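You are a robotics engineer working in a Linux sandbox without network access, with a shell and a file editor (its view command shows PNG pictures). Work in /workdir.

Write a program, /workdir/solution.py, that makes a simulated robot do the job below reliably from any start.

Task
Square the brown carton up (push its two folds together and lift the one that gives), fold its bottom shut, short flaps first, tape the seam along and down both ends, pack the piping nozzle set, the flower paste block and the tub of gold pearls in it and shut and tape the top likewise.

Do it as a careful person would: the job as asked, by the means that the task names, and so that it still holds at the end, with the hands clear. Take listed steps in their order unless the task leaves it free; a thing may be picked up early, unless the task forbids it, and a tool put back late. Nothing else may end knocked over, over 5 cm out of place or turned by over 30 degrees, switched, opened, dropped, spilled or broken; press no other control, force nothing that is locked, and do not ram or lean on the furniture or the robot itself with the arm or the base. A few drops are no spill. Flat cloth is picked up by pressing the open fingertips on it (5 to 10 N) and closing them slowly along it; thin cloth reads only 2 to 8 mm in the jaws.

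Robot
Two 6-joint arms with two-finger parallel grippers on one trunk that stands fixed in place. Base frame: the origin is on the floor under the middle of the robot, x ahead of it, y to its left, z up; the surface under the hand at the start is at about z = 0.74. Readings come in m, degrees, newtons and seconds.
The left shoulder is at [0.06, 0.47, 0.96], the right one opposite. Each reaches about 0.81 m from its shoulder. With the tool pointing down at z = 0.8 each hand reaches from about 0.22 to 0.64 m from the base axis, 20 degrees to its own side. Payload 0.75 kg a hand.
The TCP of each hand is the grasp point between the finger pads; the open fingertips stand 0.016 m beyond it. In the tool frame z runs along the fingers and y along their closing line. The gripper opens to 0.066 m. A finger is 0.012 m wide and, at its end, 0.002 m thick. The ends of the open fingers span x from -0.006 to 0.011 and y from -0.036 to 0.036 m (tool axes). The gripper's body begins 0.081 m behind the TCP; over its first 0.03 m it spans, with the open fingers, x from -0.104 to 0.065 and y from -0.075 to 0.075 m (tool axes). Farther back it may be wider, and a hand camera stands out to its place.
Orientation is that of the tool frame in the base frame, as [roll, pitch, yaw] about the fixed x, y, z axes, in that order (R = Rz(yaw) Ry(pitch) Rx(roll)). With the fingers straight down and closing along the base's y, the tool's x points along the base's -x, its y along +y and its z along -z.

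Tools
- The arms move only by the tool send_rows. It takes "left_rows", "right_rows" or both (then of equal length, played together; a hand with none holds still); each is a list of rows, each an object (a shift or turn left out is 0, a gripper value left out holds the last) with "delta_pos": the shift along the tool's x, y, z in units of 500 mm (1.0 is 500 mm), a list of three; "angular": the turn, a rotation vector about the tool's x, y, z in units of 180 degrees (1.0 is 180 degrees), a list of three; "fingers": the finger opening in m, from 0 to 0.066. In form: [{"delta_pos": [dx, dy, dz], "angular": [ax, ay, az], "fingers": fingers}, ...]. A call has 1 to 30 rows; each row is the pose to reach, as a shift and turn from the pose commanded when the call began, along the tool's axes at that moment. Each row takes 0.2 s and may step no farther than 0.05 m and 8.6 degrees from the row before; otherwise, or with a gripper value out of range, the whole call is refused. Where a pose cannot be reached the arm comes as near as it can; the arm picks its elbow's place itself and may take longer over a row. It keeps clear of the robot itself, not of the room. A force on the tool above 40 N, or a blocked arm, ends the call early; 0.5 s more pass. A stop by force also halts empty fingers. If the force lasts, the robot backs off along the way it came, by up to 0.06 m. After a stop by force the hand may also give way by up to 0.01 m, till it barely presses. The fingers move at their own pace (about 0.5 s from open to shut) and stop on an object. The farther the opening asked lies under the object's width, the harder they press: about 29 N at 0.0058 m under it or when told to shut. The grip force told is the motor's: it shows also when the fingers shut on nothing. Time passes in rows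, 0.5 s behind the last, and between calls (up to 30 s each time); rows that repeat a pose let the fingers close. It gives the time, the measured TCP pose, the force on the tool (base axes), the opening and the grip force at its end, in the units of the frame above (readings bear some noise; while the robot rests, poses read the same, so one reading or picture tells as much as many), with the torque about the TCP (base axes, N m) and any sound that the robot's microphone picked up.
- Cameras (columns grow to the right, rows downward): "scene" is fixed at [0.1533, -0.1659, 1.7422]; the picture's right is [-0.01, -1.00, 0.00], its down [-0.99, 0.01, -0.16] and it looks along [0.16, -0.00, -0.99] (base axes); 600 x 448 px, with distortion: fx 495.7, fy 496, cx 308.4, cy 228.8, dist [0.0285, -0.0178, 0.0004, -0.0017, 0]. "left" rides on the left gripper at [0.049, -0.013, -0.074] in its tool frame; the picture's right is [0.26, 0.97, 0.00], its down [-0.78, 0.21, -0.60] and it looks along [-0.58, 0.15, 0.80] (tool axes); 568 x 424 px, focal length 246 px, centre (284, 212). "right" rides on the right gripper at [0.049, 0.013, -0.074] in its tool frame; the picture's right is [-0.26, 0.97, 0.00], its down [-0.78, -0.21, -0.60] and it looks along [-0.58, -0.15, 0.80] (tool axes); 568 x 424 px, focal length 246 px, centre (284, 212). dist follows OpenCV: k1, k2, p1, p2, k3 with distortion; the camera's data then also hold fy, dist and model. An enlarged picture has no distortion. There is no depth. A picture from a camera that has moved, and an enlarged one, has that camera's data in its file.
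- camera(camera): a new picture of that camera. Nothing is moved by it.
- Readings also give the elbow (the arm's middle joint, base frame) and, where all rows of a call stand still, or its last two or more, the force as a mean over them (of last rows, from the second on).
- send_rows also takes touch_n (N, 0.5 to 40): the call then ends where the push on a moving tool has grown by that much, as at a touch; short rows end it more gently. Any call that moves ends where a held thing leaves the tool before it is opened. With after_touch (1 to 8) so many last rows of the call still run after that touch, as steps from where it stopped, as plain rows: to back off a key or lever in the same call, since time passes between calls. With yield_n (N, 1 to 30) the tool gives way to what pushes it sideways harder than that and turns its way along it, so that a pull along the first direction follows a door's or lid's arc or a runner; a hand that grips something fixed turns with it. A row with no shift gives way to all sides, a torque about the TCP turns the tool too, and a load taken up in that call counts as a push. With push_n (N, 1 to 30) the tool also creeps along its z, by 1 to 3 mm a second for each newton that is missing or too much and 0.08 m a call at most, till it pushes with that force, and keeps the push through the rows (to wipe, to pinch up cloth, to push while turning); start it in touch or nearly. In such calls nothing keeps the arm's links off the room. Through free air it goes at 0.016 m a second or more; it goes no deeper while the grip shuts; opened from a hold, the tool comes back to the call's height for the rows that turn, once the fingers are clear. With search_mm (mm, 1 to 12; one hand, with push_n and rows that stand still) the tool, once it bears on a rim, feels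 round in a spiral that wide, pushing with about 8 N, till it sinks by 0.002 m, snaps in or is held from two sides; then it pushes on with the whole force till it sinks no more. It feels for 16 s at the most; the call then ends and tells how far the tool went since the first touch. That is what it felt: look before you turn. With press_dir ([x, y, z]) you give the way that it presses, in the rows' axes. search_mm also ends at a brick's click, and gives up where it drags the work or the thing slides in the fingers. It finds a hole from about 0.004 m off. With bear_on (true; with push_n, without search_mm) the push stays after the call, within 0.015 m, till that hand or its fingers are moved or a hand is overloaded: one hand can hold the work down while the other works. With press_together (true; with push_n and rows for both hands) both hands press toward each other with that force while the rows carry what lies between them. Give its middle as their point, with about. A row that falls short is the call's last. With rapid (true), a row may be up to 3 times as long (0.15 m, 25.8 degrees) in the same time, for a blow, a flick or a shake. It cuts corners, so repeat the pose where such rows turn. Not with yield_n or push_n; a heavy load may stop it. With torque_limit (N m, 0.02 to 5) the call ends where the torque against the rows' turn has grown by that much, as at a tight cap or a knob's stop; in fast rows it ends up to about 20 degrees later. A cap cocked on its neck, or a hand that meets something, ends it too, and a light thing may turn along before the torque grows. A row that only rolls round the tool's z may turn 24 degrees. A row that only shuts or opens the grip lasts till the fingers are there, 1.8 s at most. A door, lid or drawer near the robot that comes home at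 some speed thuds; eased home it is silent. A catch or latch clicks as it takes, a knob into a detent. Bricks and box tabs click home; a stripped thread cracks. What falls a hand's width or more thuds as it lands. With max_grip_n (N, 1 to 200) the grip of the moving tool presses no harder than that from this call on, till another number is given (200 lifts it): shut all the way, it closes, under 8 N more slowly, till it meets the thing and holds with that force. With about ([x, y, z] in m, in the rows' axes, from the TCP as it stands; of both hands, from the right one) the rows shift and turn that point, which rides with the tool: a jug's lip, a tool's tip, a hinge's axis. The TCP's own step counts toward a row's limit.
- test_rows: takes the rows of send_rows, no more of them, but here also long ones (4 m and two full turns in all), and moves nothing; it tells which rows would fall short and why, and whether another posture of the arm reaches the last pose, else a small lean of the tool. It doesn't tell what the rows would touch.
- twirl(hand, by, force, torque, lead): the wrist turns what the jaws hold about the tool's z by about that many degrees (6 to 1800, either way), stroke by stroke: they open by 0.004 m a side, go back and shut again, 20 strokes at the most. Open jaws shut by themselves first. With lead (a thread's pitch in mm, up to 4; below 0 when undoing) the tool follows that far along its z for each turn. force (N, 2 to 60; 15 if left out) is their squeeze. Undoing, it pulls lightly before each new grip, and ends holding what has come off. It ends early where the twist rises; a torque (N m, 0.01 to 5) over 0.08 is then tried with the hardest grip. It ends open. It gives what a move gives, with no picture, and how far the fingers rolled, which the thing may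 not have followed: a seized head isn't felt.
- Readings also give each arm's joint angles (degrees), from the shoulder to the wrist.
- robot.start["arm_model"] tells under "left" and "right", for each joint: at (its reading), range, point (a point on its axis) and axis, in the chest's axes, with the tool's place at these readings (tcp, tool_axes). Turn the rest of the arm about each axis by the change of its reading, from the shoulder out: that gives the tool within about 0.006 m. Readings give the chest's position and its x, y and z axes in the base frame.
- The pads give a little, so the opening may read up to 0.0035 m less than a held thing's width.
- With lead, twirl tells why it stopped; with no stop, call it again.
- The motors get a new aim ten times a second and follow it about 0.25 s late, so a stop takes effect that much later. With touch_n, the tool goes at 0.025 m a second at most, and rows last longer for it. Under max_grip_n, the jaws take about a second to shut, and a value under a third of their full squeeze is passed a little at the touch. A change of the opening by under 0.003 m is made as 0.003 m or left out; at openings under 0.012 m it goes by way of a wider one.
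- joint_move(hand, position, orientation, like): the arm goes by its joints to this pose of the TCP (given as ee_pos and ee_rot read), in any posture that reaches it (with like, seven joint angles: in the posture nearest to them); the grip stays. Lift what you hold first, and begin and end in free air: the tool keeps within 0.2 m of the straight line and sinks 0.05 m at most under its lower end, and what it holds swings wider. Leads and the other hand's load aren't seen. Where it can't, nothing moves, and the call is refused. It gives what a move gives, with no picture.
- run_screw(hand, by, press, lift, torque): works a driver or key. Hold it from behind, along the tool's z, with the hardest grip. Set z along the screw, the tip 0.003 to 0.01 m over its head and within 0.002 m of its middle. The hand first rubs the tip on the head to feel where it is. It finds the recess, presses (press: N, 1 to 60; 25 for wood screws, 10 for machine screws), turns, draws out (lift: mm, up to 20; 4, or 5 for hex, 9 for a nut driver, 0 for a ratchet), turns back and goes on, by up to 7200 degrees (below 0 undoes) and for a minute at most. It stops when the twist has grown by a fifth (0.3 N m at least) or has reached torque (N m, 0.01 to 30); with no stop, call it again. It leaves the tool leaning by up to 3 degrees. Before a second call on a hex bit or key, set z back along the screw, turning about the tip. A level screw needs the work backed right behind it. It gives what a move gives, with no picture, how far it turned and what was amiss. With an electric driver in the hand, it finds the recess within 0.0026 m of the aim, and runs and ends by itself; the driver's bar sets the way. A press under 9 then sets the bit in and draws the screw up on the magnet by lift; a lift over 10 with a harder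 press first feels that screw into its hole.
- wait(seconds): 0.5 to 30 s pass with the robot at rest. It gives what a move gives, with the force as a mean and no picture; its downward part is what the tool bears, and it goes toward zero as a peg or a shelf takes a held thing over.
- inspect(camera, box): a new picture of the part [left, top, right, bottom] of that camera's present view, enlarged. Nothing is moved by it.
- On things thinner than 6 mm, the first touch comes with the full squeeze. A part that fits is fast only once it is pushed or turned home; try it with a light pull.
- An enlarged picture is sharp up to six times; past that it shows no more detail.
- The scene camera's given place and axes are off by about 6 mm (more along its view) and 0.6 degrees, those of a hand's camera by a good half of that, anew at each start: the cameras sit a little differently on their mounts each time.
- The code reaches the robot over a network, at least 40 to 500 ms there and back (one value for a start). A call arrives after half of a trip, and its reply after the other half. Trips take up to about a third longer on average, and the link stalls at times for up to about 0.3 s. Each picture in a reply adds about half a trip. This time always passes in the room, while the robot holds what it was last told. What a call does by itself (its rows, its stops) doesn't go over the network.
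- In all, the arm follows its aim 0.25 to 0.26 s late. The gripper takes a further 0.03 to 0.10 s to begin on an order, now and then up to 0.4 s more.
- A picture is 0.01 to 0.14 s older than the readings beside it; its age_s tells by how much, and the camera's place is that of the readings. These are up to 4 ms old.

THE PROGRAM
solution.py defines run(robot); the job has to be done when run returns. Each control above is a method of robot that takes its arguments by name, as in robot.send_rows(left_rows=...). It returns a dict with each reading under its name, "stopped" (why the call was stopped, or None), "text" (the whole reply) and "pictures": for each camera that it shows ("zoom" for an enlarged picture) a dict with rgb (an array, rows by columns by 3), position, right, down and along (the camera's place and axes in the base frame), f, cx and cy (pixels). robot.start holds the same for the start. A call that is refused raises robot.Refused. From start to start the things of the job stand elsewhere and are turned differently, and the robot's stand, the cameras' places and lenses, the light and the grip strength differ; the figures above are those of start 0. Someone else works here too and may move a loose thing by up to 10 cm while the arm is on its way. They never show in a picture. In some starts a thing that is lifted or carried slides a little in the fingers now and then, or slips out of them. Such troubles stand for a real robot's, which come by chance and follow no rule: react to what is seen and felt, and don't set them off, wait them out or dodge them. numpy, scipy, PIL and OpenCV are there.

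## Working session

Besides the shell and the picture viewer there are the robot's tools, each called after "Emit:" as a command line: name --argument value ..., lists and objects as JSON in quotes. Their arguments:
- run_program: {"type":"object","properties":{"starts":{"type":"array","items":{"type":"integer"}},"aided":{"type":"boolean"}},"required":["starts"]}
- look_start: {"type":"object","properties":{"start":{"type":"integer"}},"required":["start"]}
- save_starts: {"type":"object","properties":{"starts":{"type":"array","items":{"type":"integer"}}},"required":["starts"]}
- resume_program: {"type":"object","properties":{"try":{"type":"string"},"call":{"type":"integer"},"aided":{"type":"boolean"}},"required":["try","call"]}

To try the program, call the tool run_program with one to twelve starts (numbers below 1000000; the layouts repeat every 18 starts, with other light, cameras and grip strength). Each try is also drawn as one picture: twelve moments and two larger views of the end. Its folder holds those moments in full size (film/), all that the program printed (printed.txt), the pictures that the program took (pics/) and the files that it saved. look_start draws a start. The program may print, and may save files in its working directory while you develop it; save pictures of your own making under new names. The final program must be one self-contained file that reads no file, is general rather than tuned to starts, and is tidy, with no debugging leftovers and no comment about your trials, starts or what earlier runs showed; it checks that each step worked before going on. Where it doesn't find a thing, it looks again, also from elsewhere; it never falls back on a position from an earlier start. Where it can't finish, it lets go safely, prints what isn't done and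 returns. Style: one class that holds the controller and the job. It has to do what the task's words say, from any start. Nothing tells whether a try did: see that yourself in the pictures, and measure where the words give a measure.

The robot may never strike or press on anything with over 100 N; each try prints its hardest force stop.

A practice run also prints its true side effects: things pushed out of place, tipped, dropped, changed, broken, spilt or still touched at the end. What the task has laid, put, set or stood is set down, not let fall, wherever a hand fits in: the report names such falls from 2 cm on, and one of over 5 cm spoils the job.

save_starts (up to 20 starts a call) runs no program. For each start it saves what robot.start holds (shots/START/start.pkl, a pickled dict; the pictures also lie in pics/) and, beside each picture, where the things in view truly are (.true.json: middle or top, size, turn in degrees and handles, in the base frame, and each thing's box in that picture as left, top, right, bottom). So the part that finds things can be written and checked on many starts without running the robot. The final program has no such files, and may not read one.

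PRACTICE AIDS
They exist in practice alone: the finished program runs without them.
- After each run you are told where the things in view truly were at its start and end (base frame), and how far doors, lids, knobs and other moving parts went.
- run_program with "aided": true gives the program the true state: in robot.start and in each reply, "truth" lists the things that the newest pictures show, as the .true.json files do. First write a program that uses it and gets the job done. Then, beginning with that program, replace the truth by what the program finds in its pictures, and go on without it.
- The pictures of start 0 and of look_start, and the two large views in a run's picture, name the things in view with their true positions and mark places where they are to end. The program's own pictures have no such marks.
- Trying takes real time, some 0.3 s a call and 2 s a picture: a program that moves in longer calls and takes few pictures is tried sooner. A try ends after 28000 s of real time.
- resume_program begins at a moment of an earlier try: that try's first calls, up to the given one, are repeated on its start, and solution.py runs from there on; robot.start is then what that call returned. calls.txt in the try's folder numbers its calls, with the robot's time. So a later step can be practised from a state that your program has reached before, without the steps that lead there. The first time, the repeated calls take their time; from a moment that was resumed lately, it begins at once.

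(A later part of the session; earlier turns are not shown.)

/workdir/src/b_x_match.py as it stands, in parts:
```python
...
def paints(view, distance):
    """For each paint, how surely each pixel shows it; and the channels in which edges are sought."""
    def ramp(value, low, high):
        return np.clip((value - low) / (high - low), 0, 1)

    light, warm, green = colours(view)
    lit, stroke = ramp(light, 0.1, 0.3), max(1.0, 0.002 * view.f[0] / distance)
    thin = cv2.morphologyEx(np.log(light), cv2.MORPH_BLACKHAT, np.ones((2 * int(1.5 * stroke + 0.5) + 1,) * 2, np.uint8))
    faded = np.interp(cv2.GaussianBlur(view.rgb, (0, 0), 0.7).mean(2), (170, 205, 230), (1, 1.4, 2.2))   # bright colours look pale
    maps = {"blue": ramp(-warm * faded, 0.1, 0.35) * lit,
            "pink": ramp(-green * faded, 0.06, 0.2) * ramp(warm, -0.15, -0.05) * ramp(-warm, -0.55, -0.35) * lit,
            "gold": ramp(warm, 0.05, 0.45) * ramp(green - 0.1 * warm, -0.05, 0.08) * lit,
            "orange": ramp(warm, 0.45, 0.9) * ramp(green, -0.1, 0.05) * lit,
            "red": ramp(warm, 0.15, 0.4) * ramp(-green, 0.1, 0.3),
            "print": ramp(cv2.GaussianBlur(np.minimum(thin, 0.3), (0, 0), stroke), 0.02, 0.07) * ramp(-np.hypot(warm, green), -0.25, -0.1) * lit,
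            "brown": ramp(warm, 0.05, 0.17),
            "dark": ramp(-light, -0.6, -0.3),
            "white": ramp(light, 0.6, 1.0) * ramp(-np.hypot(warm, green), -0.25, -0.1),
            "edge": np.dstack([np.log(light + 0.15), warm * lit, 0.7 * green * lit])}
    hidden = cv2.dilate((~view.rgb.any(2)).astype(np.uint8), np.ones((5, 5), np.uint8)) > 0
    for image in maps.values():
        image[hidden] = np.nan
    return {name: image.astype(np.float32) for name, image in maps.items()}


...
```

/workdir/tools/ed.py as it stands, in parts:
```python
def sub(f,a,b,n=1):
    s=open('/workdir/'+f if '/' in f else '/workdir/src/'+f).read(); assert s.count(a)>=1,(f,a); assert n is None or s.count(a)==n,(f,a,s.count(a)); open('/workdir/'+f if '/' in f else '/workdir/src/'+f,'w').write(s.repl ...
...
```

```bash
cd /workdir; cat > /tmp/e.py <<'E'
exec(open('/workdir/tools/ed.py').read())
sub('b_x_match.py','''np.interp(cv2.GaussianBlur(view.rgb, (0, 0), 0.7).mean(2), (170, 205, 230), (1, 1.4, 2.2))''','''np.interp(light / np.percentile(light, 99.5), (0.68, 0.93), (1, 2.1))''')
E
python3 /tmp/e.py; python3 tools/pinkchk.py | head -18
```

```text
190 q pct [0.84 1.61 2.02 2.38 2.57]
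117s q0.84 a43 e69 g0.059 L96
135s q0.85 a7 e10 g0.033 L160
177s q1.35 a5 e6 g0.110 L137
6s q1.38 a4 e9 g0.145 L123
105s q1.44 a82 e43 g0.128 L85
061_2l38 q1.48 a10 e4 g0.282 L185
183s q1.50 a1 e47 g0.185 L65
129s q1.53 a4 e14 g0.085 L189
168s q1.59 a7 e14 g0.087 L176
132s q1.60 a1 e27 g0.076 L207
171s q1.62 a14 e17 g0.177 L90
138s q1.65 a2 e14 g0.177 L183
150s q1.78 a0 e5 g0.076 L209
147s q1.82 a0 e11 g0.072 L236
105s q1.44 a82 e43 g0.128 L85
117s q0.84 a43 e69 g0.059 L96
171s q1.62 a14 e17 g0.177 L90
```

```bash
cd /workdir; cat src/g_flaps.py; cat src/i_turn.py
```

```text
    # ------------------------------------------------------------ the flaps

    def check_pinch(self, hand):
        self.check_grip(hand, 0.0008, 0.012, "the flap")

    def pinch_pose(self, box, pinch, angle, radius=0.056, fingers=None):
        """A hand astride a flap that stands at this angle."""
        out, side = box.hinge(pinch.flap)[1], box.v if pinch.flap == LEFT else box.u
        R = axes((out * sind(angle) - Z * cosd(angle)) * cosd(pinch.lean) - side * sind(pinch.lean), np.sign(pinch.lean) * side)
        return Goal(box.on_flap(pinch.flap, angle, radius, pinch.along + (radius - 0.056) * tand(pinch.lean)), R, fingers)

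    def pinch(self, *pinches):
        def hands(radius, fingers):
            return {pinch.hand: self.pinch_pose(self.box, pinch, self.box.flaps[pinch.flap], radius, fingers) for pinch in pinches}

        self.go(**hands(0.135, 0.062), by_joints=True)
        self.confirm_carton()
        self.go(**hands(0.056, None), step=0.02)
        self.move(**hands(0.056, 0.0), rest=3)
        for pinch in pinches:
            self.check_pinch(pinch.hand)

    def let_go(self, *hands):
        """Opens pinches and draws the hands off the flaps."""
        self.move(**{h: self.want[h]._replace(fingers=0.045) for h in hands}, rest=3)
        self.go(**{h: shifted(self.want[h], -0.075 * self.want[h].R[:, 2]) for h in hands}, step=0.025)

    def view_carton(self, *hands):
        """Takes these hands out of the view, each to its own side of the carton, and finds the carton anew."""
        self.go(**{h: Goal(vec(0.26 if h == "left" else 0.34, self.box.centre[1] + 0.29 * SIDE[h], 1.07), axes(-Z, -X - SIDE[h] * Y))
                   for h in hands}, by_joints=True)
        self.box = self.find_carton(self.box, hands)
        return self.box

    def start_fold(self):
        """Bends the left short flap in by a pinch, which keeps the limp tube from shearing."""
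        box = self.view_carton(*HANDS)
        self.pinch(BEND_LEFT)
        self.go(right=[self.pinch_pose(box, BEND_LEFT, angle) for angle in (15, 30, 45, 55)], step=0.012, turn=5, rest=2)
        self.go(right=[self.pinch_pose(box, BEND_LEFT, angle) for angle in (40, 22)], step=0.015)
        self.let_go("right")
        self.box = box.folded(LEFT, 22)

    def press_flap(self, hand, box, flap, end, finger):
        """Pushes a flap down as fast as it follows, while the other hand keeps the carton in its place.
        finger(angle, off) is the pushing hand's goal. Returns the carton and the angle reached."""
        holder = "left" if hand == "right" else "right"
        (hinge, out), held, angle = box.hinge(flap), self.pose(holder)[0], box.flaps[flap]
        self.go(**{hand: [finger(angle, 0.02), finger(angle, 0.006)]}, step=0.015)
        angles, stance, brace = [], self.want[holder], ZERO
        while True:
            drift, lead = level(self.pose(holder)[0] - held), self.want[hand].p - self.pose(hand)[0]
            arm = self.tip(hand) - hinge - drift
            radius = max(0.01, np.hypot(arm @ out, arm[2]))
            angles.append(90 + wrap(np.degrees(np.arctan2(-arm @ out, arm[2]) + np.arcsin(0.0045 / radius)) - 90))
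            self.trace(angles[-1], radius, drift @ out, lead)
            stalled = np.linalg.norm(lead) > 0.02 and angles[-1] < max(angles[:-2], default=-90) + 4
            if angles[-1] > end - 1 or stalled or np.linalg.norm(self.now[hand + "_contact_force"]) > 30 or len(angles) > 20:
                return box._replace(centre=box.centre + drift), angles[-1]
            aim, pace = min(angles[-1] + 16, end + 3), np.clip(angles[-1] - angles[-2:][0], 0, 16)
            fade = max(0, cosd(angles[-1] + pace) / cosd(angles[-1])) if 25 < angles[-1] < 80 else 1
            lead, brace = lead - (1 - fade) * level(lead), fade * (brace - 0.5 * drift)
            self.go(**{hand: shifted(finger(aim, 0.0045), 0.5 * drift + lead * min(1.0, 0.045 / (np.linalg.norm(lead) + 1e-9))),
                       holder: shifted(stance, brace)}, step=0.012)

    def fold_short(self, flap):
        """While the other hand holds a long flap, pokes a short flap well past shut, so that it stays down."""
        hand, holder = ("left", "right") if flap == LEFT else ("right", "left")
        box = self.view_carton(hand)
        s, out, holding = -SIDE[hand], box.hinge(flap)[1], self.want[holder]

        def poke(angle, off):
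            radius, along, tilt, lean = (np.interp(angle, (30, 75, 115, 150), column) for column in (
                (0.06, 0.058, 0.048, 0.043), (0.048, 0.04, 0.025, 0.025), (18, 20, 10, -3), (32, 18, 14, 14)))
            R = axes(-Z - out * tand(tilt) + s * box.v * tand(lean), -s * box.v)
            return tip_goal(box.on_flap(flap, angle, radius, s * along, off), R, 0.0)

        self.go(**{hand: shifted(poke(box.flaps[flap], 0.03), 0.04 * Z)}, by_joints=True)
        angle = self.press_flap(hand, box, flap, 152, poke)[1]
        self.box = box.folded(flap, max(0.0, 0.62 * angle - 4))
        self.expect(angle > 120, "a short flap does not go in")
        self.call("wait", seconds=15)
        self.go(**{hand: [poke(angle - 30, 0.0045), poke(80, 0.006), shifted(poke(80, 0.006), 0.08 * Z)], holder: holding}, step=0.02)
        self.check_pinch(holder)

    def fold_long(self):
        """The right hand pushes the front flap down and holds it, the left the back flap; it stays astride the seam."""
        def pusher(flap, R, radii, alongs):
            """The finger draws back as the flap goes down, so that the other one passes outside the wall."""
            finger = TIP + 0.0335 * Y * np.sign(R[:, 1] @ box.v)
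            return lambda angle, off: tip_goal(
                box.on_flap(flap, angle, np.interp(angle, (35, 60), radii), np.interp(angle, (35, 80), alongs), off), R, OPEN, at=finger)

        box, holding = self.view_carton("right"), self.want["left"]
        if box.centre[2] == ON_BOTTOM:
            # The contents keep the short flaps from being bent well past shut, so a fingertip holds the left one down.
            astride = tip_goal(box.at(0.065, HALF_WIDTH + CARD - 0.0105, 0.049), leaning(box.u, 33, box.u), 0.025)
            self.grip("left", astride.fingers)
            self.go(left=[shifted(astride, 0.03 * Z), astride], step=0.01)
        front = pusher(FRONT, axes(-Z + box.v * tand(17) + box.u * tand(12), box.u), (0.06, 0.05), (0.025, -0.02))
        self.go(right=shifted(front(box.flaps[FRONT], 0.03), 0.05 * Z), by_joints=True)
        box, angle = self.press_flap("right", box, FRONT, 90, front)
        self.box = box.folded(FRONT, max(0.0, 0.6 * angle - 9))
        self.expect(angle > 80, "the front flap does not go down")
        # A firm press keeps the carton from turning while the back flap is pushed.
        firm = self.want["right"]._replace(p=level(self.want["right"].p) + self.pose("right")[0][2] * Z + 0.008 * box.v, force=-14 * Z)
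        self.go(holding._replace(fingers=OPEN), firm, step=0.015, rest=2)
        self.show("firm", 0)
        box, angle = self.press_flap("left", box, BACK, 90, pusher(BACK, axes(-Z - box.u * tand(30), box.u), (0.052, 0.047), (0.05, 0.05)))
        self.box = self.box._replace(centre=box.centre)
        self.expect(angle > 80, "the back flap does not go down")
        self.go(right=[shifted(Goal(*self.pose("right")), by) for by in (0.05 * Z - 0.01 * box.v, 0.12 * (Z - box.u) - 0.05 * box.v)])
        self.box = box._replace(flaps=(90,) * 4)

    def press_shut(self):
        """Brings the left hand down astride the seam, on long flaps that have been folded before."""
        hold = self.hold_down(self.box, False)
        self.go(left=shifted(hold._replace(force=ZERO), 0.08 * Z), by_joints=True)
        self.go(left=[shifted(hold._replace(force=ZERO), 0.015 * Z), hold], step=0.01, rest=1)
        self.expect(self.pose("left")[0][2] < hold.p[2] + 0.012, "the long flaps do not go down")
        self.box = self.box._replace(flaps=(90,) * 4)

    def shut(self):
        """Folds the upper flaps in, the short ones first; the left hand stays on them."""
        self.view_carton(*HANDS)
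        if min(self.box.flaps) > 40:
            return self.press_shut()
        if self.box.flaps[LEFT] < 70:
            if not self.box.near(self.spot("folding"), 0.035, 14):
                self.carry_open(self.spot("folding"), HOLDS, (0,))
                self.view_carton(*HANDS)
            self.pinch(HOLD_FRONT)
            self.fold_short(LEFT)
            self.view_carton("left")
            self.pinch(HOLD_BACK)
        elif self.box.flaps[FRONT] < 20:
            self.pinch(*HOLDS)
        else:
            self.pinch(HOLD_BACK)
        if self.box.flaps[FRONT] < 20:
            self.carry_pinched(self.spot("closing"), HOLDS, (0,))
            self.let_go("right")
        if self.box.flaps[RIGHT] < 70:
            self.fold_short(RIGHT)
        self.fold_long()
        self.view_carton("right")
        self.go(left=self.hold_down(self.box, False)._replace(p=self.pose("left")[0]), step=0.01)

    # ------------------------------------------------------------ moving the carton

    def on_walls(self, box, height, gap=0.002, force=0.0, tilts=(0, 0), roll=0, fingers=None, swing=0):
        """Both hands' fingertips at this height on the middles of the long walls."""
        return {h: tip_goal(level(box.centre) + height * Z + s * (HALF_WIDTH + CARD + gap) * box.v,
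                            spin(Z, swing) @ axes(-s * box.v * cosd(tilt) - Z * sind(tilt), spin(box.v, roll) @ box.u),
                            fingers, -s * force * box.v)
                for (h, s), tilt in zip(SIDE.items(), tilts)}

    def check_between(self):
        span = np.linalg.norm(self.tip("left") - self.tip("right"))
        self.note_span(span)
        self.expect(span > 0.135, "the carton is not between the hands")

    def carry(self, to):
        """Takes the shut carton between the fingertips and sets it down elsewhere."""
        def hands(box, up, gap, force=0.0):
            return self.on_walls(box._replace(centre=box.at(0.012 + gap / 2, 0, 0)), box.centre[2] + up, gap, force, (42, 58),
                                 fingers=0.0, swing=np.clip(159 - bearing(box.u) % 360, 7, 32))

        box = self.box
        self.go(**hands(box, 0.1, 0.06), by_joints=True)
        self.confirm_carton()
        self.go_through([hands(box, 0.033, 0.04), hands(box, 0.033, 0.012)])
        self.go(**hands(box, 0.033, 0.002, 7), step=0.006)
        self.box = to._replace(flaps=box.flaps)
        self.go_through([hands(box, 0.048, 0.002, 7), hands(to, 0.048, 0.002, 7), hands(to, 0.031, 0.002, 7)], step=0.012, turn=4)
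        self.go_through([hands(to, 0.031, 0.002), hands(to, 0.033, 0.04), hands(to, 0.06, 0.09)], step=0.015)

    def turn_over(self):
        """Lifts the carton between the fingertips, rolls it end over end and stands it on its bottom."""
        box = self.view_carton(*HANDS)
        if box.centre[2] == ON_BOTTOM:
            return
        grasp, aloft, spot = TABLE + 0.1, TABLE + 0.178, self.spot("turning")
        landed = TABLE + (ON_FLAPS - grasp) + (ON_BOTTOM - TABLE)
        for _ in range(2):
            if box.near(spot, 0.025, 12):
                break
            self.carry(spot)
            box = self.view_carton(*HANDS)
        self.go(**self.on_walls(box, grasp + 0.01, 0.035, fingers=0.03), step=0.02)
        self.confirm_carton()
        self.go(**self.on_walls(box, grasp, 0.012), step=0.02)
        self.settle(*HANDS)
        self.go(**self.on_walls(box, grasp, force=8), step=0.006)
        self.check_between()
        self.go(**self.on_walls(box, aloft, force=8), step=0.015)
        self.check_between()
        self.go_through([self.on_walls(box, aloft, force=8, roll=roll) for roll in range(10, 181, 10)], turn=5)
        self.check_between()
        self.box = Carton(level(box.centre) + ON_BOTTOM * Z, box.u)
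        self.go(**self.on_walls(box, landed + 0.02, 0.005, 8, (15, 15), 180), step=0.015)
        self.go(**self.on_walls(box, landed - 0.004, 0.005, 8, (15, 15), 180), step=0.006)
        self.go_through([self.on_walls(box, height, gap, 0, (tilt, tilt), 180) for height, gap, tilt in (
            (landed - 0.002, 0.006, 15), (landed + 0.005, 0.04, 20), (landed + 0.15, 0.08, 35))], step=0.018)
        self.view_carton(*HANDS)

    def carry_pinched(self, to, pinches, angles):
        """Bends the pinched long flaps through these angles and carries the open carton by them."""
        def hands(box, angle, up=0.0):
            return {pinch.hand: shifted(self.pinch_pose(box, pinch, angle), up * Z) for pinch in pinches}

        box = self.box
        self.go_through([hands(box, angle) for angle in angles], step=0.012, turn=5)
        self.box = to._replace(flaps=box.flaps).folded(FRONT, 0.45 * angles[-1]).folded(BACK, 0.45 * angles[-1])
        self.go_through([hands(box, angles[-1], 0.014), hands(to, angles[-1], 0.014), hands(to, angles[-1])], step=0.014, turn=4)
        for h in HANDS:
            self.check_pinch(h)

    def carry_open(self, to, pinches, angles):
        self.view_carton(*HANDS)
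        self.pinch(*pinches)
        self.carry_pinched(to, pinches, angles)
        self.let_go(*HANDS)
```

```bash
cd /workdir; cat src/h_tape.py; sed -n '/MARK 1tube/,$p' runs/070_start4/out.txt | cut -c1-420
```

```text
    # ------------------------------------------------------------ the tape

    def take_handle(self, slant):
        """Grips the handle of the gun. Returns the hand's goal on it."""
        gun = self.hover("right", GUN, lambda place: shifted(gun_grasp(place, slant), 0.1 * Z)._replace(fingers=OPEN))
        hold = gun_grasp(gun, slant)
        self.go(right=[shifted(hold, 0.045 * Z)._replace(fingers=0.05), hold], step=0.015)
        self.grip("right", 0.0)
        self.check_handle()
        if self.home is None:
            self.home = gun
        return hold

    def check_handle(self):
        self.check_grip("right", 0.017, 0.029, "the tape gun's handle")

    def leave_handle(self, place):
        self.load["right"], self.way_down, self.places[GUN] = (0.0, ZERO), None, place
        self.grip("right", OPEN)
        self.go(right=Goal(self.want["right"].p + 0.1 * Z, self.want["right"].R))

    def drag_gun(self, to):
        """Slides the gun over the table by its handle."""
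        self.take_handle(None)
        gun = self.places[GUN]
        self.go(right=[gun_grasp(gun + k * (to - gun), None) for k in (0.25, 0.5, 0.75, 1)], step=0.012, turn=4, rest=1)
        self.check_handle()
        self.leave_handle(to)

    def ready_gun(self):
        """Sees to it that the gun lies clear of the carton's place and where the hand can lift it."""
        gun = self.places[GUN]
        to = vec(np.clip(gun[0], 0.455, 0.55), np.clip(gun[1], -0.58, -0.42), 0)
        while True:
            to[2] = bearing(outward("right", vec(*to[:2], 0))) + 22
            if leaflet_gap(self.places[LEAFLET], vec(*to[:2], GUN_LEVEL) + GUN_BODY @ spin(Z, to[2]).T) > 0.015:
                break
            to[1] -= 0.01
        if np.linalg.norm((to - gun)[:2]) > 0.015 or not -7 < gun[2] - to[2] < 20:
            self.drag_gun(to)

    def return_gun(self):
        """Leaves the gun where it was first taken."""
        for _ in range(3):
            off = self.hover("right", GUN, lambda place: shifted(gun_grasp(place, None), 0.1 * Z)._replace(fingers=OPEN)) - self.home
            if np.linalg.norm(off[:2]) < 0.015 and abs(off[2]) < 8:
                return
            self.drag_gun(self.home)
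        raise Setback("the tape gun does not get back to its place")

    def take_gun(self):
        """Lifts the gun. Returns its place and axes in the tool's."""
        self.ready_gun()
        hold, gun = self.take_handle(35), self.places[GUN]
        held = hold.R.T @ (vec(*gun[:2], GUN_LEVEL) - hold.p), hold.R.T @ spin(Z, gun[2])
        self.load["right"] = GUN_LOAD
        self.way_down = [{"right": shifted(hold, by)} for by in (0.24 * Z - 0.04 * X, 0.03 * Z, -0.004 * Z)]
        self.go(right=shifted(hold, 0.025 * Z), step=0.008, rest=2)
        self.check_handle()
        self.go(**self.way_down[0], step=0.02)
        self.check_handle()
        return held

    def gauge_gun(self, held, upright=False):
        """How the gun sits in the jaws now: by the hand's camera or, while it is upright, by the scene's."""
        p, R = self.pose("right")
        place, turn = p + R @ held[0], R @ held[1]
        if upright:
            found = fit_held(self.look("scene", place, 0.14), upright_pattern(), place, turn, vec(0.03, 0.08, 0.01, 0.003, 0.003, 0.008))
        else:
            found = fit_held(self.look("right"), held_pattern(), place, turn, vec(0.03, 0.09, 0.05, 0.007, 0.002, 0.006))
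        self.note_gun(held, (R.T @ (found[0] - p), R.T @ found[1]), found[2])
        return (R.T @ (found[0] - p), R.T @ found[1]) if found[2] > 1.5 else held

    def put_gun(self, held):
        def over(held, up):
            R = spin(Z, gun[2]) @ held[1].T
            return Goal(vec(*gun[:2], GUN_LEVEL + up) - R @ held[0], R)

        gun = self.places[GUN]
        self.go(right=shifted(over(held, 0.22), -0.04 * X), by_joints=True)
        self.go(right=over(held, 0.07), step=0.02)
        down = over(self.gauge_gun(held), 0)
        self.go(right=[shifted(down, 0.02 * Z), down, down._replace(force=-GUN_LOAD[0] * Z, at=GUN_LOAD[1])], step=0.009, rest=1)
        self.want["right"] = down
        self.leave_handle(gun)

    def hold_down(self, box, beside):
        """The left hand's press on the shut flaps: astride the seam, or beside it on the back flap."""
        if beside:
            return tip_goal(box.at(0.05, 0.056, 0.0545), axes(-Z - box.v * tand(38) - box.u * tand(20), box.u), 0.0, -14 * Z)
        return tip_goal(box.at(0.05, 0, 0.0545), axes(-Z - box.u * tand(30), box.u), OPEN, -14 * Z)

    def roller_goal(self, seat, along, up, tilt, push=0.0, press=0.0):
        """The hand's goal that has the gun's roller over the seam's line; seat: the roller's place and the gun's axes in the tool's."""
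        box = self.box
        nose, back = box.u * sind(tilt) - Z * cosd(tilt), -box.u * cosd(tilt) - Z * sind(tilt)
        R = np.column_stack([nose, back, np.cross(nose, back)]) @ seat[1].T
        return tip_goal(box.at(along, 0, up), R, None, push * box.u - press * Z, seat[0])

    def sight_roll(self, held):
        """Corrects the gun's place in the hand by where the scene's camera sees its roll, while the roller is on the flaps."""
        p, R = self.pose("right")
        place, turn = p + R @ held[0], R @ held[1]
        start = place + (self.box.centre[2] + ROLLING - (place + turn @ ROLLER)[2]) * Z
        view = self.look("scene", start, 0.12)
        seen, seen_turn, quality = fit_held(view, roll_pattern(unit((view.p - start) @ turn)), start, turn,
                                            vec(0.015, 0.015, 0.015, 0.008, 0.008, 0.012))
        off = level(seen + seen_turn @ ROLLER - place - turn @ ROLLER)
        self.note_roll(off, quality)
        return (held[0] + off @ R, held[1]) if quality > 0.8 and np.linalg.norm(off) < 0.035 else held

    def run_tape(self, held):
        """Rolls tape up the right wall, along the seam and down the left wall, and cuts it there."""
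        def spread():
            return np.clip(self.opening("right") - shut, 0, 0.003)

        def seat():
            """A push on a wall twists the handle in the jaws, and spreads them."""
            R = held[1] @ spin(Z, sense * min(4500 * spread(), 10))
            return held[0] + held[1] @ GUN_GRIP + R @ (ROLLER - GUN_GRIP), R

        def eased(full, least):
            return np.interp(spread(), (0.0008, 0.0022), (full, least))

        def roller(*where):
            return shifted(self.roller_goal(seat(), *where), aside * box.v)

        def place():
            p, R = self.pose("right")
            return np.array([box.u, box.v, Z]) @ (p + R @ seat()[0] - box.centre)

        def roll(*where, step=0.007, turn=5):
            """Steers for the seam. Returns where the roller has got to, along it and above the carton's middle."""
            nonlocal aside
            self.go(right=roller(*where), step=step, turn=turn)
            aside = np.clip(aside - 0.3 * place()[1], -0.012, 0.012)
            self.gunshow(where, box, seat())
            return place()[::2]

        def touch(along, up, tilt, way):
            self.feel(way, 0.06, right=roller(along, up, tilt))
            return place()[::2]

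        def follow_swing():
            """The gun may swing between the pads; the hand's camera tells by how much."""
            nonlocal held, seen
            before, seen = seen, self.gauge_gun(seen)
            R = held[1] @ about_y(turn_between(before[1], seen[1])[1])
            held = held[0] + (held[1] - R) @ GUN_GRIP, R

        box, wall, top = self.box, HALF_LENGTH + CARD + 0.012, ROLLING
        sense, shut, aside = 0, self.opening("right"), 0.0
        self.go(right=roller(-0.14, 0.085, 24), by_joints=True, turn=6, rest=1)
        self.check_handle()
        seen = self.gauge_gun(held)
        if np.linalg.norm(seen[0] + seen[1] @ GUN_GRIP) > 0.017:
            self.put_gun(seen)
            raise Setback("the tape gun has slid in the jaws")
        held = self.gauge_gun(seen, upright=True) if self.overhead else seen
        shut = self.opening("right")
        lean = next((tilt for tilt in (30, 26, 22, 18) if stretch("right", *roller(-wall - 0.01, 0.065, tilt)[:2]) < 0.57), 15)
        self.go(right=[roller(-wall - 0.022, 0.04, lean - 2), roller(-wall - 0.02, 0.004, lean)], step=0.015)

        sense = 1
        first = touch(-wall - 0.016, 0.004, lean, box.u)[0]
        for push in (3, 4.5, 5.5):
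            along, up = roll(first, 0.004, lean, push)
        climb = [along]
        for aim in np.arange(0.018, top + 0.04, 0.008):
            along, up = roll(first, aim, lean, 5.5 if up < top - 0.03 else 3.5)
            if along > np.median(climb) + 0.011:
                break
            climb.append(along)
        else:
            raise Setback("the roller does not get over the edge")
        sense = 0
        top = touch(first + 0.028, max(up, top + 0.008), lean - 2, -Z)[1]
        along, top = roll(first + 0.03, top, lean - 3, 0, 5)
        self.expect(top > LONG_HINGE - 0.004, "the roller slid off the edge")
        along, top = roll(along + 0.004, top, lean - 6, 2, 8)
        along, top = roll(-0.04, top, 8, 1.5, 8)
        roll(-0.04, top, 8, 0, 8)

        beside = self.hold_down(box, True)
        self.go(left=[Goal(self.want["left"].p + 0.02 * Z, self.want["left"].R), shifted(beside._replace(force=ZERO), 0.025 * Z)], step=0.02)
        self.go(left=beside, step=0.01)
        for along, tilt in ((-0.025, -12), (-0.012, -34), (0, -55)):
            top = roll(along, top, tilt, 0.5, 7.5)[1]
        follow_swing()
        if self.overhead:
            held = self.sight_roll(held)
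        for along in (0.025, 0.045, 0.065):
            top = roll(along, top, -55, 0.5, eased(7, 5.5))[1]
        brim = top + 0.008 + 8 * spread()                   # the same height, once the handle has twisted back
        for aim in np.r_[0.08, np.arange(0.092, 0.165, 0.006)]:
            along, up = roll(aim, top - np.clip(aim - 0.112, 0, 0.016), -55, 0, 5.5)
            if up < top - 0.013:
                break
        else:
            raise Setback("the roller does not get over the far edge")

        last, sense = roll(along, brim - 0.03, -55)[0], -1
        follow_swing()
        aside += 0.004
        for _ in range(8):
            along, last = last, roll(last, brim - 0.03, -55, -4)[0]
            if along - last < 0.003:
                break
        for down in np.linspace(0.031, 0.076, 6):
            last = min(last, roll(last, brim - down, -55, -eased(4.5, 3))[0] + 0.002)
        self.heard = ""
        for tilt in (-45, -38, -31, -24):
            roll(last, brim - down, tilt, -eased(4, 3), turn=3)
            if "snap" in self.heard:
                break
        sense = 0
        self.go(right=[roller(0.145, 0.01, -30), roller(0.15, 0.1, -25), roller(0.05, 0.15, -15), roller(-0.1, 0.15, 5)], step=0.022)
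        return held

    def check_tape(self):
        """Looks at each end of the carton with a hand's camera."""
        box, bare = self.box, []
        for hand, aside, roll in (("left", 0.0, 25), ("right", -0.06, 230)):
            m = SIDE[hand]
            camera, target = box.at(0.245 * m, aside, 0.17), box.at(0.09 * m, 0, 0.045)
            R = axes(target - camera, axes(target - camera, -Z) @ heading(roll)) @ spin(Y, 17)
            self.go(**{hand: Goal(camera - R @ vec(0.049, 0, -0.074), R, OPEN)}, by_joints=True, rest=1)
            view = self.look(hand)
            seam = [box.at(m * along, 0, LONG_HINGE + CARD) for along in np.arange(0, 0.1, 0.012)]
            end = [box.at(m * (HALF_LENGTH + CARD), 0, up) for up in (0.043, 0.036, 0.029, 0.022)]
            self.note_tape(hand, tape_contrast(view, np.array(seam), box.v), tape_contrast(view, end[0] - np.outer(np.arange(8) * 0.008, Z), box.v))
            bare.append(np.sum(tape_contrast(view, np.array(seam + end), box.v) < 0.08))
        self.view_carton(*HANDS)
        self.expect(max(bare) < 2, "the tape does not cover the seam and both ends")

    def lift_off(self):
        """Takes the left hand off the shut flaps."""
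        if self.want["left"].force.any():
            p, R = self.pose("left")
            self.go(left=[Goal(p + 0.03 * Z, R), Goal(p + 0.08 * Z + 0.04 * self.box.u, R)])
        self.view_carton(*HANDS)

    def tape_seam(self):
        pressing = self.opening("left") > OPEN / 2 and self.want["left"].force.any()
        if not (pressing and self.view_carton("right").near(self.spot("taping"), 0.04, 13)):
            self.lift_off()
            if not self.box.near(self.spot("taping"), 0.03, 12):
                self.carry(self.spot("taping"))
                self.view_carton(*HANDS)
            self.press_shut()
            self.view_carton("right")
        self.put_gun(self.run_tape(self.take_gun()))
        self.lift_off()
        self.check_tape()

    def seal(self):
        """Shuts the carton's upper end and tapes it."""
        self.attempt(self.shut, tries=4)
        self.mark("shut")
        self.attempt(self.tape_seam, tries=4, hands=["right"])
MARK 1tube 123 t222
125 conf [0 0 0] 0.92 0.93
133 box [338 -81] g47 err [5 1 0] 0.5 sh87/87 [ 0  0 -5  0] s0.87 BB-5
MARK 2 133 t244
135 box [338 -82] g47 err [5 0 0] 0.5 sh87/87 [ 0  0 -5  0] s0.87 BB-5
137 conf [-1  0  0] 0.77 0.76
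145 box [336 -76] g49 err [4 0 0] 0.8 sh87/87 [ 0 22 -5  0] s0.91 BB-5 LB21
147 conf [0 0 0] 0.91 0.94
151 box [335 -77] g49 err [ 4  2 -1] 0.7 sh86/87 [ 0 22 -5  0] s0.91 BB-5 LB21
21/r58/d0/l3 33/r58/d-2/l4 42/r57/d-4/l8 51/r57/d-6/l13 66/r57/d-8/l13 86/r57/d-2/l8 99/r53/d3/l13 109/r53/d5/l15 119/r53/d7/l16 128/r51/d8/l16 132/r49/d11/l19 137/r48/d12/l21 142/r43/d12/l25 144/r43/d8/l30 149/r44/d6/l33 156/r45/d3/l31 172 box [327 -76] g50 err [ 4  1 -3] 0.1 sh92/92 [ 0 93 -5  0] s0.90 BB-5 LB89
174 conf [0 1 0] 0.90 0.90
182 box [ 343 -137] g45 err [ 7 -1 -2] 0.5 sh89/90 [ 0 93  0  0] s0.80 LB89
-1/r61/d0/l1 8/r60/d0/l7 17/r60/d0/l14 29/r60/d-0/l18 48/r59/d-0/l12 63/r59/d-1/l8 77/r59/d-1/l6 96/r57/d-1/l4 113/r52/d-1/l7 124/r50/d-1/l12 140/r45/d0/l12 158/r45/d1/l10 199 box [ 342 -133] g45 err [3 2 0] 0.4 sh93/92 [ 0 93  0 94] s0.80 LB89 RB94
-2/r58/d0/l2 8/r59/d-7/l2 15/r59/d-12/l3 24/r59/d-13/l4 39/r59/d-8/l5 53/r52/d-5/l9 68/r49/d-5/l12 84/r48/d-5/l12 92/r49/d-5/l13 211 firm sh 92.4 t 90 y -41.0 c [ 307 -199  866] BB-5 FB90 LB90 RB94 d  Le[-1  1 -2] Re[-9  0 -3]
-1/r50/d0/l2 3/r50/d1/l11 10/r50/d0/l20 16/r51/d0/l29 19/r50/d-0/l41 25/r51/d-1/l49 36/r52/d-1/l48 46/r52/d-1/l42 63/r53/d-0/l29 80/r52/d-0/l9 91/r52/d-0/l8 225 box [ 357 -137] g50 err [5 2 0] -0.3 sh93/92 [90 90 90 90] s1.00 BB90 FB90 LB91 RB94
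MARK 2shut 226 t404
228 box [ 357 -137] g51 err [4 1 0] 0.3 sh92/92 [90 90 90 90] s1.00 BB90 FB90 LB91 RB94
231 hover tape [7 1 0] 1.9
238 held [-0.  3.  1.] [  6   4 -18] 2.1
239 held [ 1. -1. -0.] [0 0 6] 2.2
246 felt 12 
 247 T30/3/0 -124,4>-122,-2,5o21.8 !rip 
 248 T30/4.5/0 -124,4>-122,-3,4o22.1 
 249 T30/5.5/0 -124,4>-121,-1,3o22.8 TRUE [-119   -6   10] th28 dw [-1  0  0] box [ 3 -3  1] 0 !rip -124,18>-126,-2,11o23.8 -124,26>-123,-1,27o24.4 !rip -124,34>-121,-1,37o24.8 
 254 T30/3.5/0 -124,42>-120,-2,43o24.8 -124,50>-82,2,82o22.1 264 felt 22 !rip 
 265 T27/0/5 -94,60>-97,2,57 
 266 T24/2/8 -93,57>-88,-2,55o21.8 TRUE [-78  -6  63] th26 dw [ 0  1 -2] box [ 3 -3  0] 0 !rip, rip 
 268 T8/1.5/8 -40,55>-35,0,55o22.1 
 269 T8/0/8 -40,55>-38,1,55 !rip 
 272 T-12/0.5/7.5 -25,55>-21,0,58o21.8 !rip 
 273 T-34/0.5/7.5 -12,58>-5,4,59o21.8 
 274 T-55/0.5/7.5 0,59>7,0,49o22.8 275 held [ 1. -2.  4.] [ 2 14 10] 2.5
276 roll [ 4 -3] 1.3 !rip 
 277 T-55/0.5/6.78571 25,49>27,0,44o23.4 
 278 T-55/0.5/6.14286 45,44>44,0,42o23.8 !rip 
 279 T-55/0.5/5.71429 65,42>67,2,40o23.8 
 280 T-55/0/5.5 80,40>78,1,40 !rip 92,40>91,2,39 98,40>98,0,39 !rip 104,40>104,1,39 110,40>109,0,38 116,36>113,0,37 122,30>123,0,33 128,24>141,-5,4 
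 288 T-55/0/0 141,34>141,-1,33 289 held [ 1. -6. -9.] [ -8 -30  19] 2.1

 290 T-55/-4/0 141,34>119,1,44o22.8 !rip 
 291 T-55/-4/0 119,34>118,2,38o23.1 TRUE [121   7  37] th-54 dw [ 2  1 -2] box [ 2 -5  0] 0 
 293 T-55/-4/0 118,33>121,2,33o23.8 !rip 
 294 T-55/-3.2/0 118,24>120,2,25o24.4 
 295 T-55/-3/0 118,15>120,1,18o24.4 TRUE [121   3  19] th-54 dw [ 3  0 -1] box [ 2 -5  0] 0 !rip 
 297 T-55/-3/0 118,6>119,1,10o24.4 
 298 T-55/-3/0 118,-3>119,1,1o24.4 
 299 T-55/-3/0 118,-12>119,1,-8o24.4 TRUE [121   1  -9] th-54 dw [ 4 -1 -1] box [ 2 -5  0] 0 !snap 
 301 T-45/-3/0 118,-12>118,1,-8o24.4 306 held [-0. 21. -0.] [ -3   2 -74] 2.2
312 box [ 360 -135] g53 err [4 0 0] 0.6 sh92/92 [90 90 90 90] s0.99 BB90 FB90 LB90 RB93
314 tape l [3 3 3 3 3 3 3 2 2] [5 5 4 4 3 4 3 0]
316 tape r [3 3 3 3 3 3 3 3 3] [7 6 6 6 6 6 6 1]
318 box [ 360 -135] g53 err [4 0 0] 0.6 sh92/92 [90 90 90 90] s0.99 BB90 FB90 LB90 RB93
MARK 3 318 t537
320 box [ 360 -135] g53 err [4 0 0] 0.6 sh92/92 [90 90 90 90] s0.99 BB90 FB90 LB90 RB93
322 conf [0 0 0] 0.99 0.99
328 box [344  -9] g85 err [3 0 0] 0.6 sh93/92 [90 90 90 90] s0.98 BB90 FB90 LB90 RB93
330 conf [0 0 0] 0.94 0.94
332 span 155
333 span 154
335 span 155
340 box [332  -7] g83 err [4 0 2] 0.6 sh88/92 [0 0 0 0] s0.91 BB90 FB90 RB91
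MARK 4 340 t583
342 box [332  -7] g83 err [4 0 2] 0.7 sh88/92 [0 0 0 0] s0.87 BB90 FB90 RB91
344 conf [0 0 0] 0.93 0.91
352 box [330  51] g49 err [4 1 2] 0.7 sh87/92 [-14   0 -14   0] s0.87 BT-14 FB90 FT-13 LB90 RB90
354 box [330  51] g49 err [4 0 2] 0.7 sh87/92 [-14   0 -14   0] s0.86 BT-14 FB90 FT-13 LB90 RB90
357 hover pipi [-1  0  0] 2.4
362 conf [-1  0  0] 0.87 0.88
370 box [331  51] g49 err [3 0 2] 0.4 sh87/92 [-14   0 -14   0] s0.88 BT-14 FB90 FT-13 LB90 RB90
372 hover flow [-1  2  0] 2.4
377 conf [-1  0  0] 0.90 0.91
385 box [331  51] g49 err [3 0 2] 0.4 sh87/92 [-14   0 -14   0] s0.90 BB90 BT-14 FT-13 LB90 RB90
388 hover tub  [ 1 -1  0] 1.5
393 conf [-1  0  0] 0.87 0.89
MARK 5 399 t701
401 box [331  51] g49 err [3 0 2] 0.4 sh87/92 [-14   0 -14   0] s0.90 BB90 BT-14 FT-13 LB90 RB90
403 conf [0 0 0] 0.82 0.82
411 box [347 -80] g47 err [6 0 2] 0.3 sh87/92 [0 0 0 0] s0.87 BB90 BT-5 FB90 FT-4 LB90 RB90
413 conf [1 2 0] 0.83 0.82
417 box [347 -80] g46 err [5 0 2] 0.1 sh88/92 [0 0 0 0] s0.83 BB90 BT-5 FB90 LB90 RB90
-3/r59/d0/l3 12/r59/d0/l4 27/r59/d0/l7 40/r59/d-1/l9 53/r60/d-1/l12 66/r59/d-1/l12 82/r58/d-1/l8 96/r53/d-1/l10 114/r49/d-0/l8 127/r48/d-0/l6 138/r48/d2/l7 140/r48/d8/l12 141/r46/d10/l18 142/r45/d11/l23 436 box [340 -79] g48 err [4 0 1] 0.4 sh88/92 [ 0 84  0  0] s0.94 BB90 BT-5 FB90 LB90 RB90 RT80
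438 conf [1 2 2] 0.95 0.91
446 box [ 345 -152] g44 err [5 1 1] 0.6 sh88/92 [ 0 84  0  0] s0.88 BB90 FB90 FT-4 LB90 RB90 RT80
-3/r60/d0/l2 6/r60/d0/l9 16/r59/d0/l15 32/r63/d0/l14 49/r62/d0/l9 66/r60/d0/l6 81/r58/d0/l6 98/r54/d0/l4 112/r53/d0/l7 127/r51/d0/l10 142/r47/d0/l12 149/r45/d0/l16 149/r45/d1/l20 150/r45/d2/l23 465 box [ 349 -152] g45 err [5 0 1] 0.4 sh89/92 [ 0 84  0 89] s0.81 BB90 FB90 FT-4 LB90 LT84 RB90 RT80
-3/r59/d-0/l3 11/r59/d-1/l4 25/r60/d-3/l2 39/r60/d-3/l5 53/r54/d-3/l10 69/r51/d-2/l10 86/r51/d-2/l12 91/r51/d-1/l11 478 firm sh 92.1 t 90 y 140.0 c [ 307 -211  792] BB90 BT-5 FB90 FT90 LB90 LT90 RB90 RT90 d  Le[ 2  0 -1] Re[-8  1 -5]
-5/r51/d0/l3 0/r51/d-0/l13 6/r51/d-0/l22 13/r51/d-1/l29 20/r49/d-1/l38 26/r50/d-1/l46 34/r50/d-1/l50 43/r51/d-2/l49 57/r52/d-2/l38 74/r53/d-1/l16 93/r53/d-1/l8 492 box [ 360 -154] g52 err [4 1 2] 0.4 sh88/92 [90 90 90 90] s1.00 BB90 BT89 FB90 FT87 LB90 LT90 RB90 RT90
MARK 5shut 493 t873
495 box [ 359 -154] g52 err [4 1 2] 0.6 sh88/92 [90 90 90 90] s1.00 BB90 BT90 FB90 FT90 LB90 LT90 RB90 RT90
497 hover tape [7 1 0] 1.9
504 held [-0. 17.  0.] [ -1   1 -57] 2.1
505 held [-2. -0.  0.] [2 4 5] 2.1
512 felt 12 
 513 T30/3/0 -124,4>-121,-3,7o21.8 !rip 
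 514 T30/4.5/0 -124,4>-122,-4,5o22.1 
 515 T30/5.5/0 -124,4>-122,-4,3o22.8 TRUE [-119   -1   12] th28 dw [4 0 1] box [ 3 -3 -2] -1 !rip -124,18>-122,-4,20o22.8 !rip -124,26>-121,-3,27o22.8 -124,34>-121,-3,38o22.8 !rip 
 520 T30/3.5/0 -124,42>-116,2,51o22.8 -124,50>-100,4,62o22.4 529 felt 19 
 530 T27/0/5 -94,55>-97,3,54 !rip 
 531 T24/2/8 -93,54>-89,0,52o21.8 TRUE [-78   5  65] th26 dw [ 2  1 -2] box [ 3 -3 -2] -1 !rip, rip 
 533 T8/1.5/8 -40,52>-33,-1,52o21.8 
 534 T8/0/8 -40,52>-36,-1,52 !rip 
 537 T-12/0.5/7.5 -25,52>-22,2,55o21.8 
 538 T-34/0.5/7.5 -12,55>-8,4,55o21.8 !rip 
 539 T-55/0.5/7.5 0,55>6,0,46o22.8 540 held [ 0. -2.  5.] [ 2 18  5] 2.4
541 roll [ 8 -3] 1.3 
 542 T-55/0.5/6.78571 25,46>26,1,44o23.1 !rip 
 543 T-55/0.5/6.46429 45,44>47,3,43o23.4 !rip 
 544 T-55/0.5/6.14286 65,43>66,3,43o23.4 !rip 
 545 T-55/0/5.5 80,43>79,1,43 !rip 92,43>91,0,43 98,43>96,0,43 104,43>102,-1,43 !rip 110,43>109,-1,43 116,39>115,1,43 122,33>117,3,40 128,27>144,-4,16 
 553 T-55/0/0 144,34>144,-4,32 554 held [ 2. -3. -7.] [  1 -20   4] 2.3

 555 T-55/-4/0 144,34>124,0,44o22.1 
 556 T-55/-4/0 124,34>118,2,39o22.4 !rip 
 557 T-55/-4/0 118,34>120,1,33o23.1 TRUE [119   7  37] th-52 dw [ 3  1 -1] box [ 3 -3 -2] -1 
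 559 T-55/-4/0 120,33>121,0,34o23.4 !rip 
 560 T-55/-3.6/0 120,24>120,0,28o23.4 
 561 T-55/-3.6/0 120,15>120,0,20o23.4 TRUE [121   5  24] th-55 dw [ 4  1 -1] box [ 3 -3 -2] -1 
 563 T-55/-3.6/0 120,6>120,0,11o23.4 !rip 
 564 T-55/-3.6/0 120,-3>120,0,3o23.4 !snap, rip 
 565 T-55/-3.6/0 120,-12>120,1,-7o23.4 TRUE [120   8  -4] th-55 dw [ 4  1 -1] box [ 3 -3 -2] -1 
 567 T-45/-3.4/0 120,-12>119,0,-6o23.4 !snap 
 568 T-38/-3.4/0 120,-12>121,1,-5o23.4 573 held [ 1.  4. -2.] [  8   0 -19] 2.3
579 box [ 360 -154] g53 err [4 0 2] 0.7 sh87/92 [90 90 90 90] s0.99 BB90 BT90 FB90 FT90 LT90 RT90
581 tape l [3 3 3 3 3 3 3 3 3] [3 3 2 2 2 2 1 2]
583 tape r [3 3 3 3 3 3 3 3 3] [7 7 6 6 6 6 7 6]
585 box [ 360 -154] g53 err [4 0 2] 0.7 sh87/92 [90 90 90 90] s0.97 BT90 FT90 LT90 RT90
MARK 6 585 t1004
587 hover tape [ 3 -2  0] 1.7
589 hover tape [ 3 -1  0] 1.8
596 hover tape [1 3 1] 1.8
MARK 7 596 t1020
```

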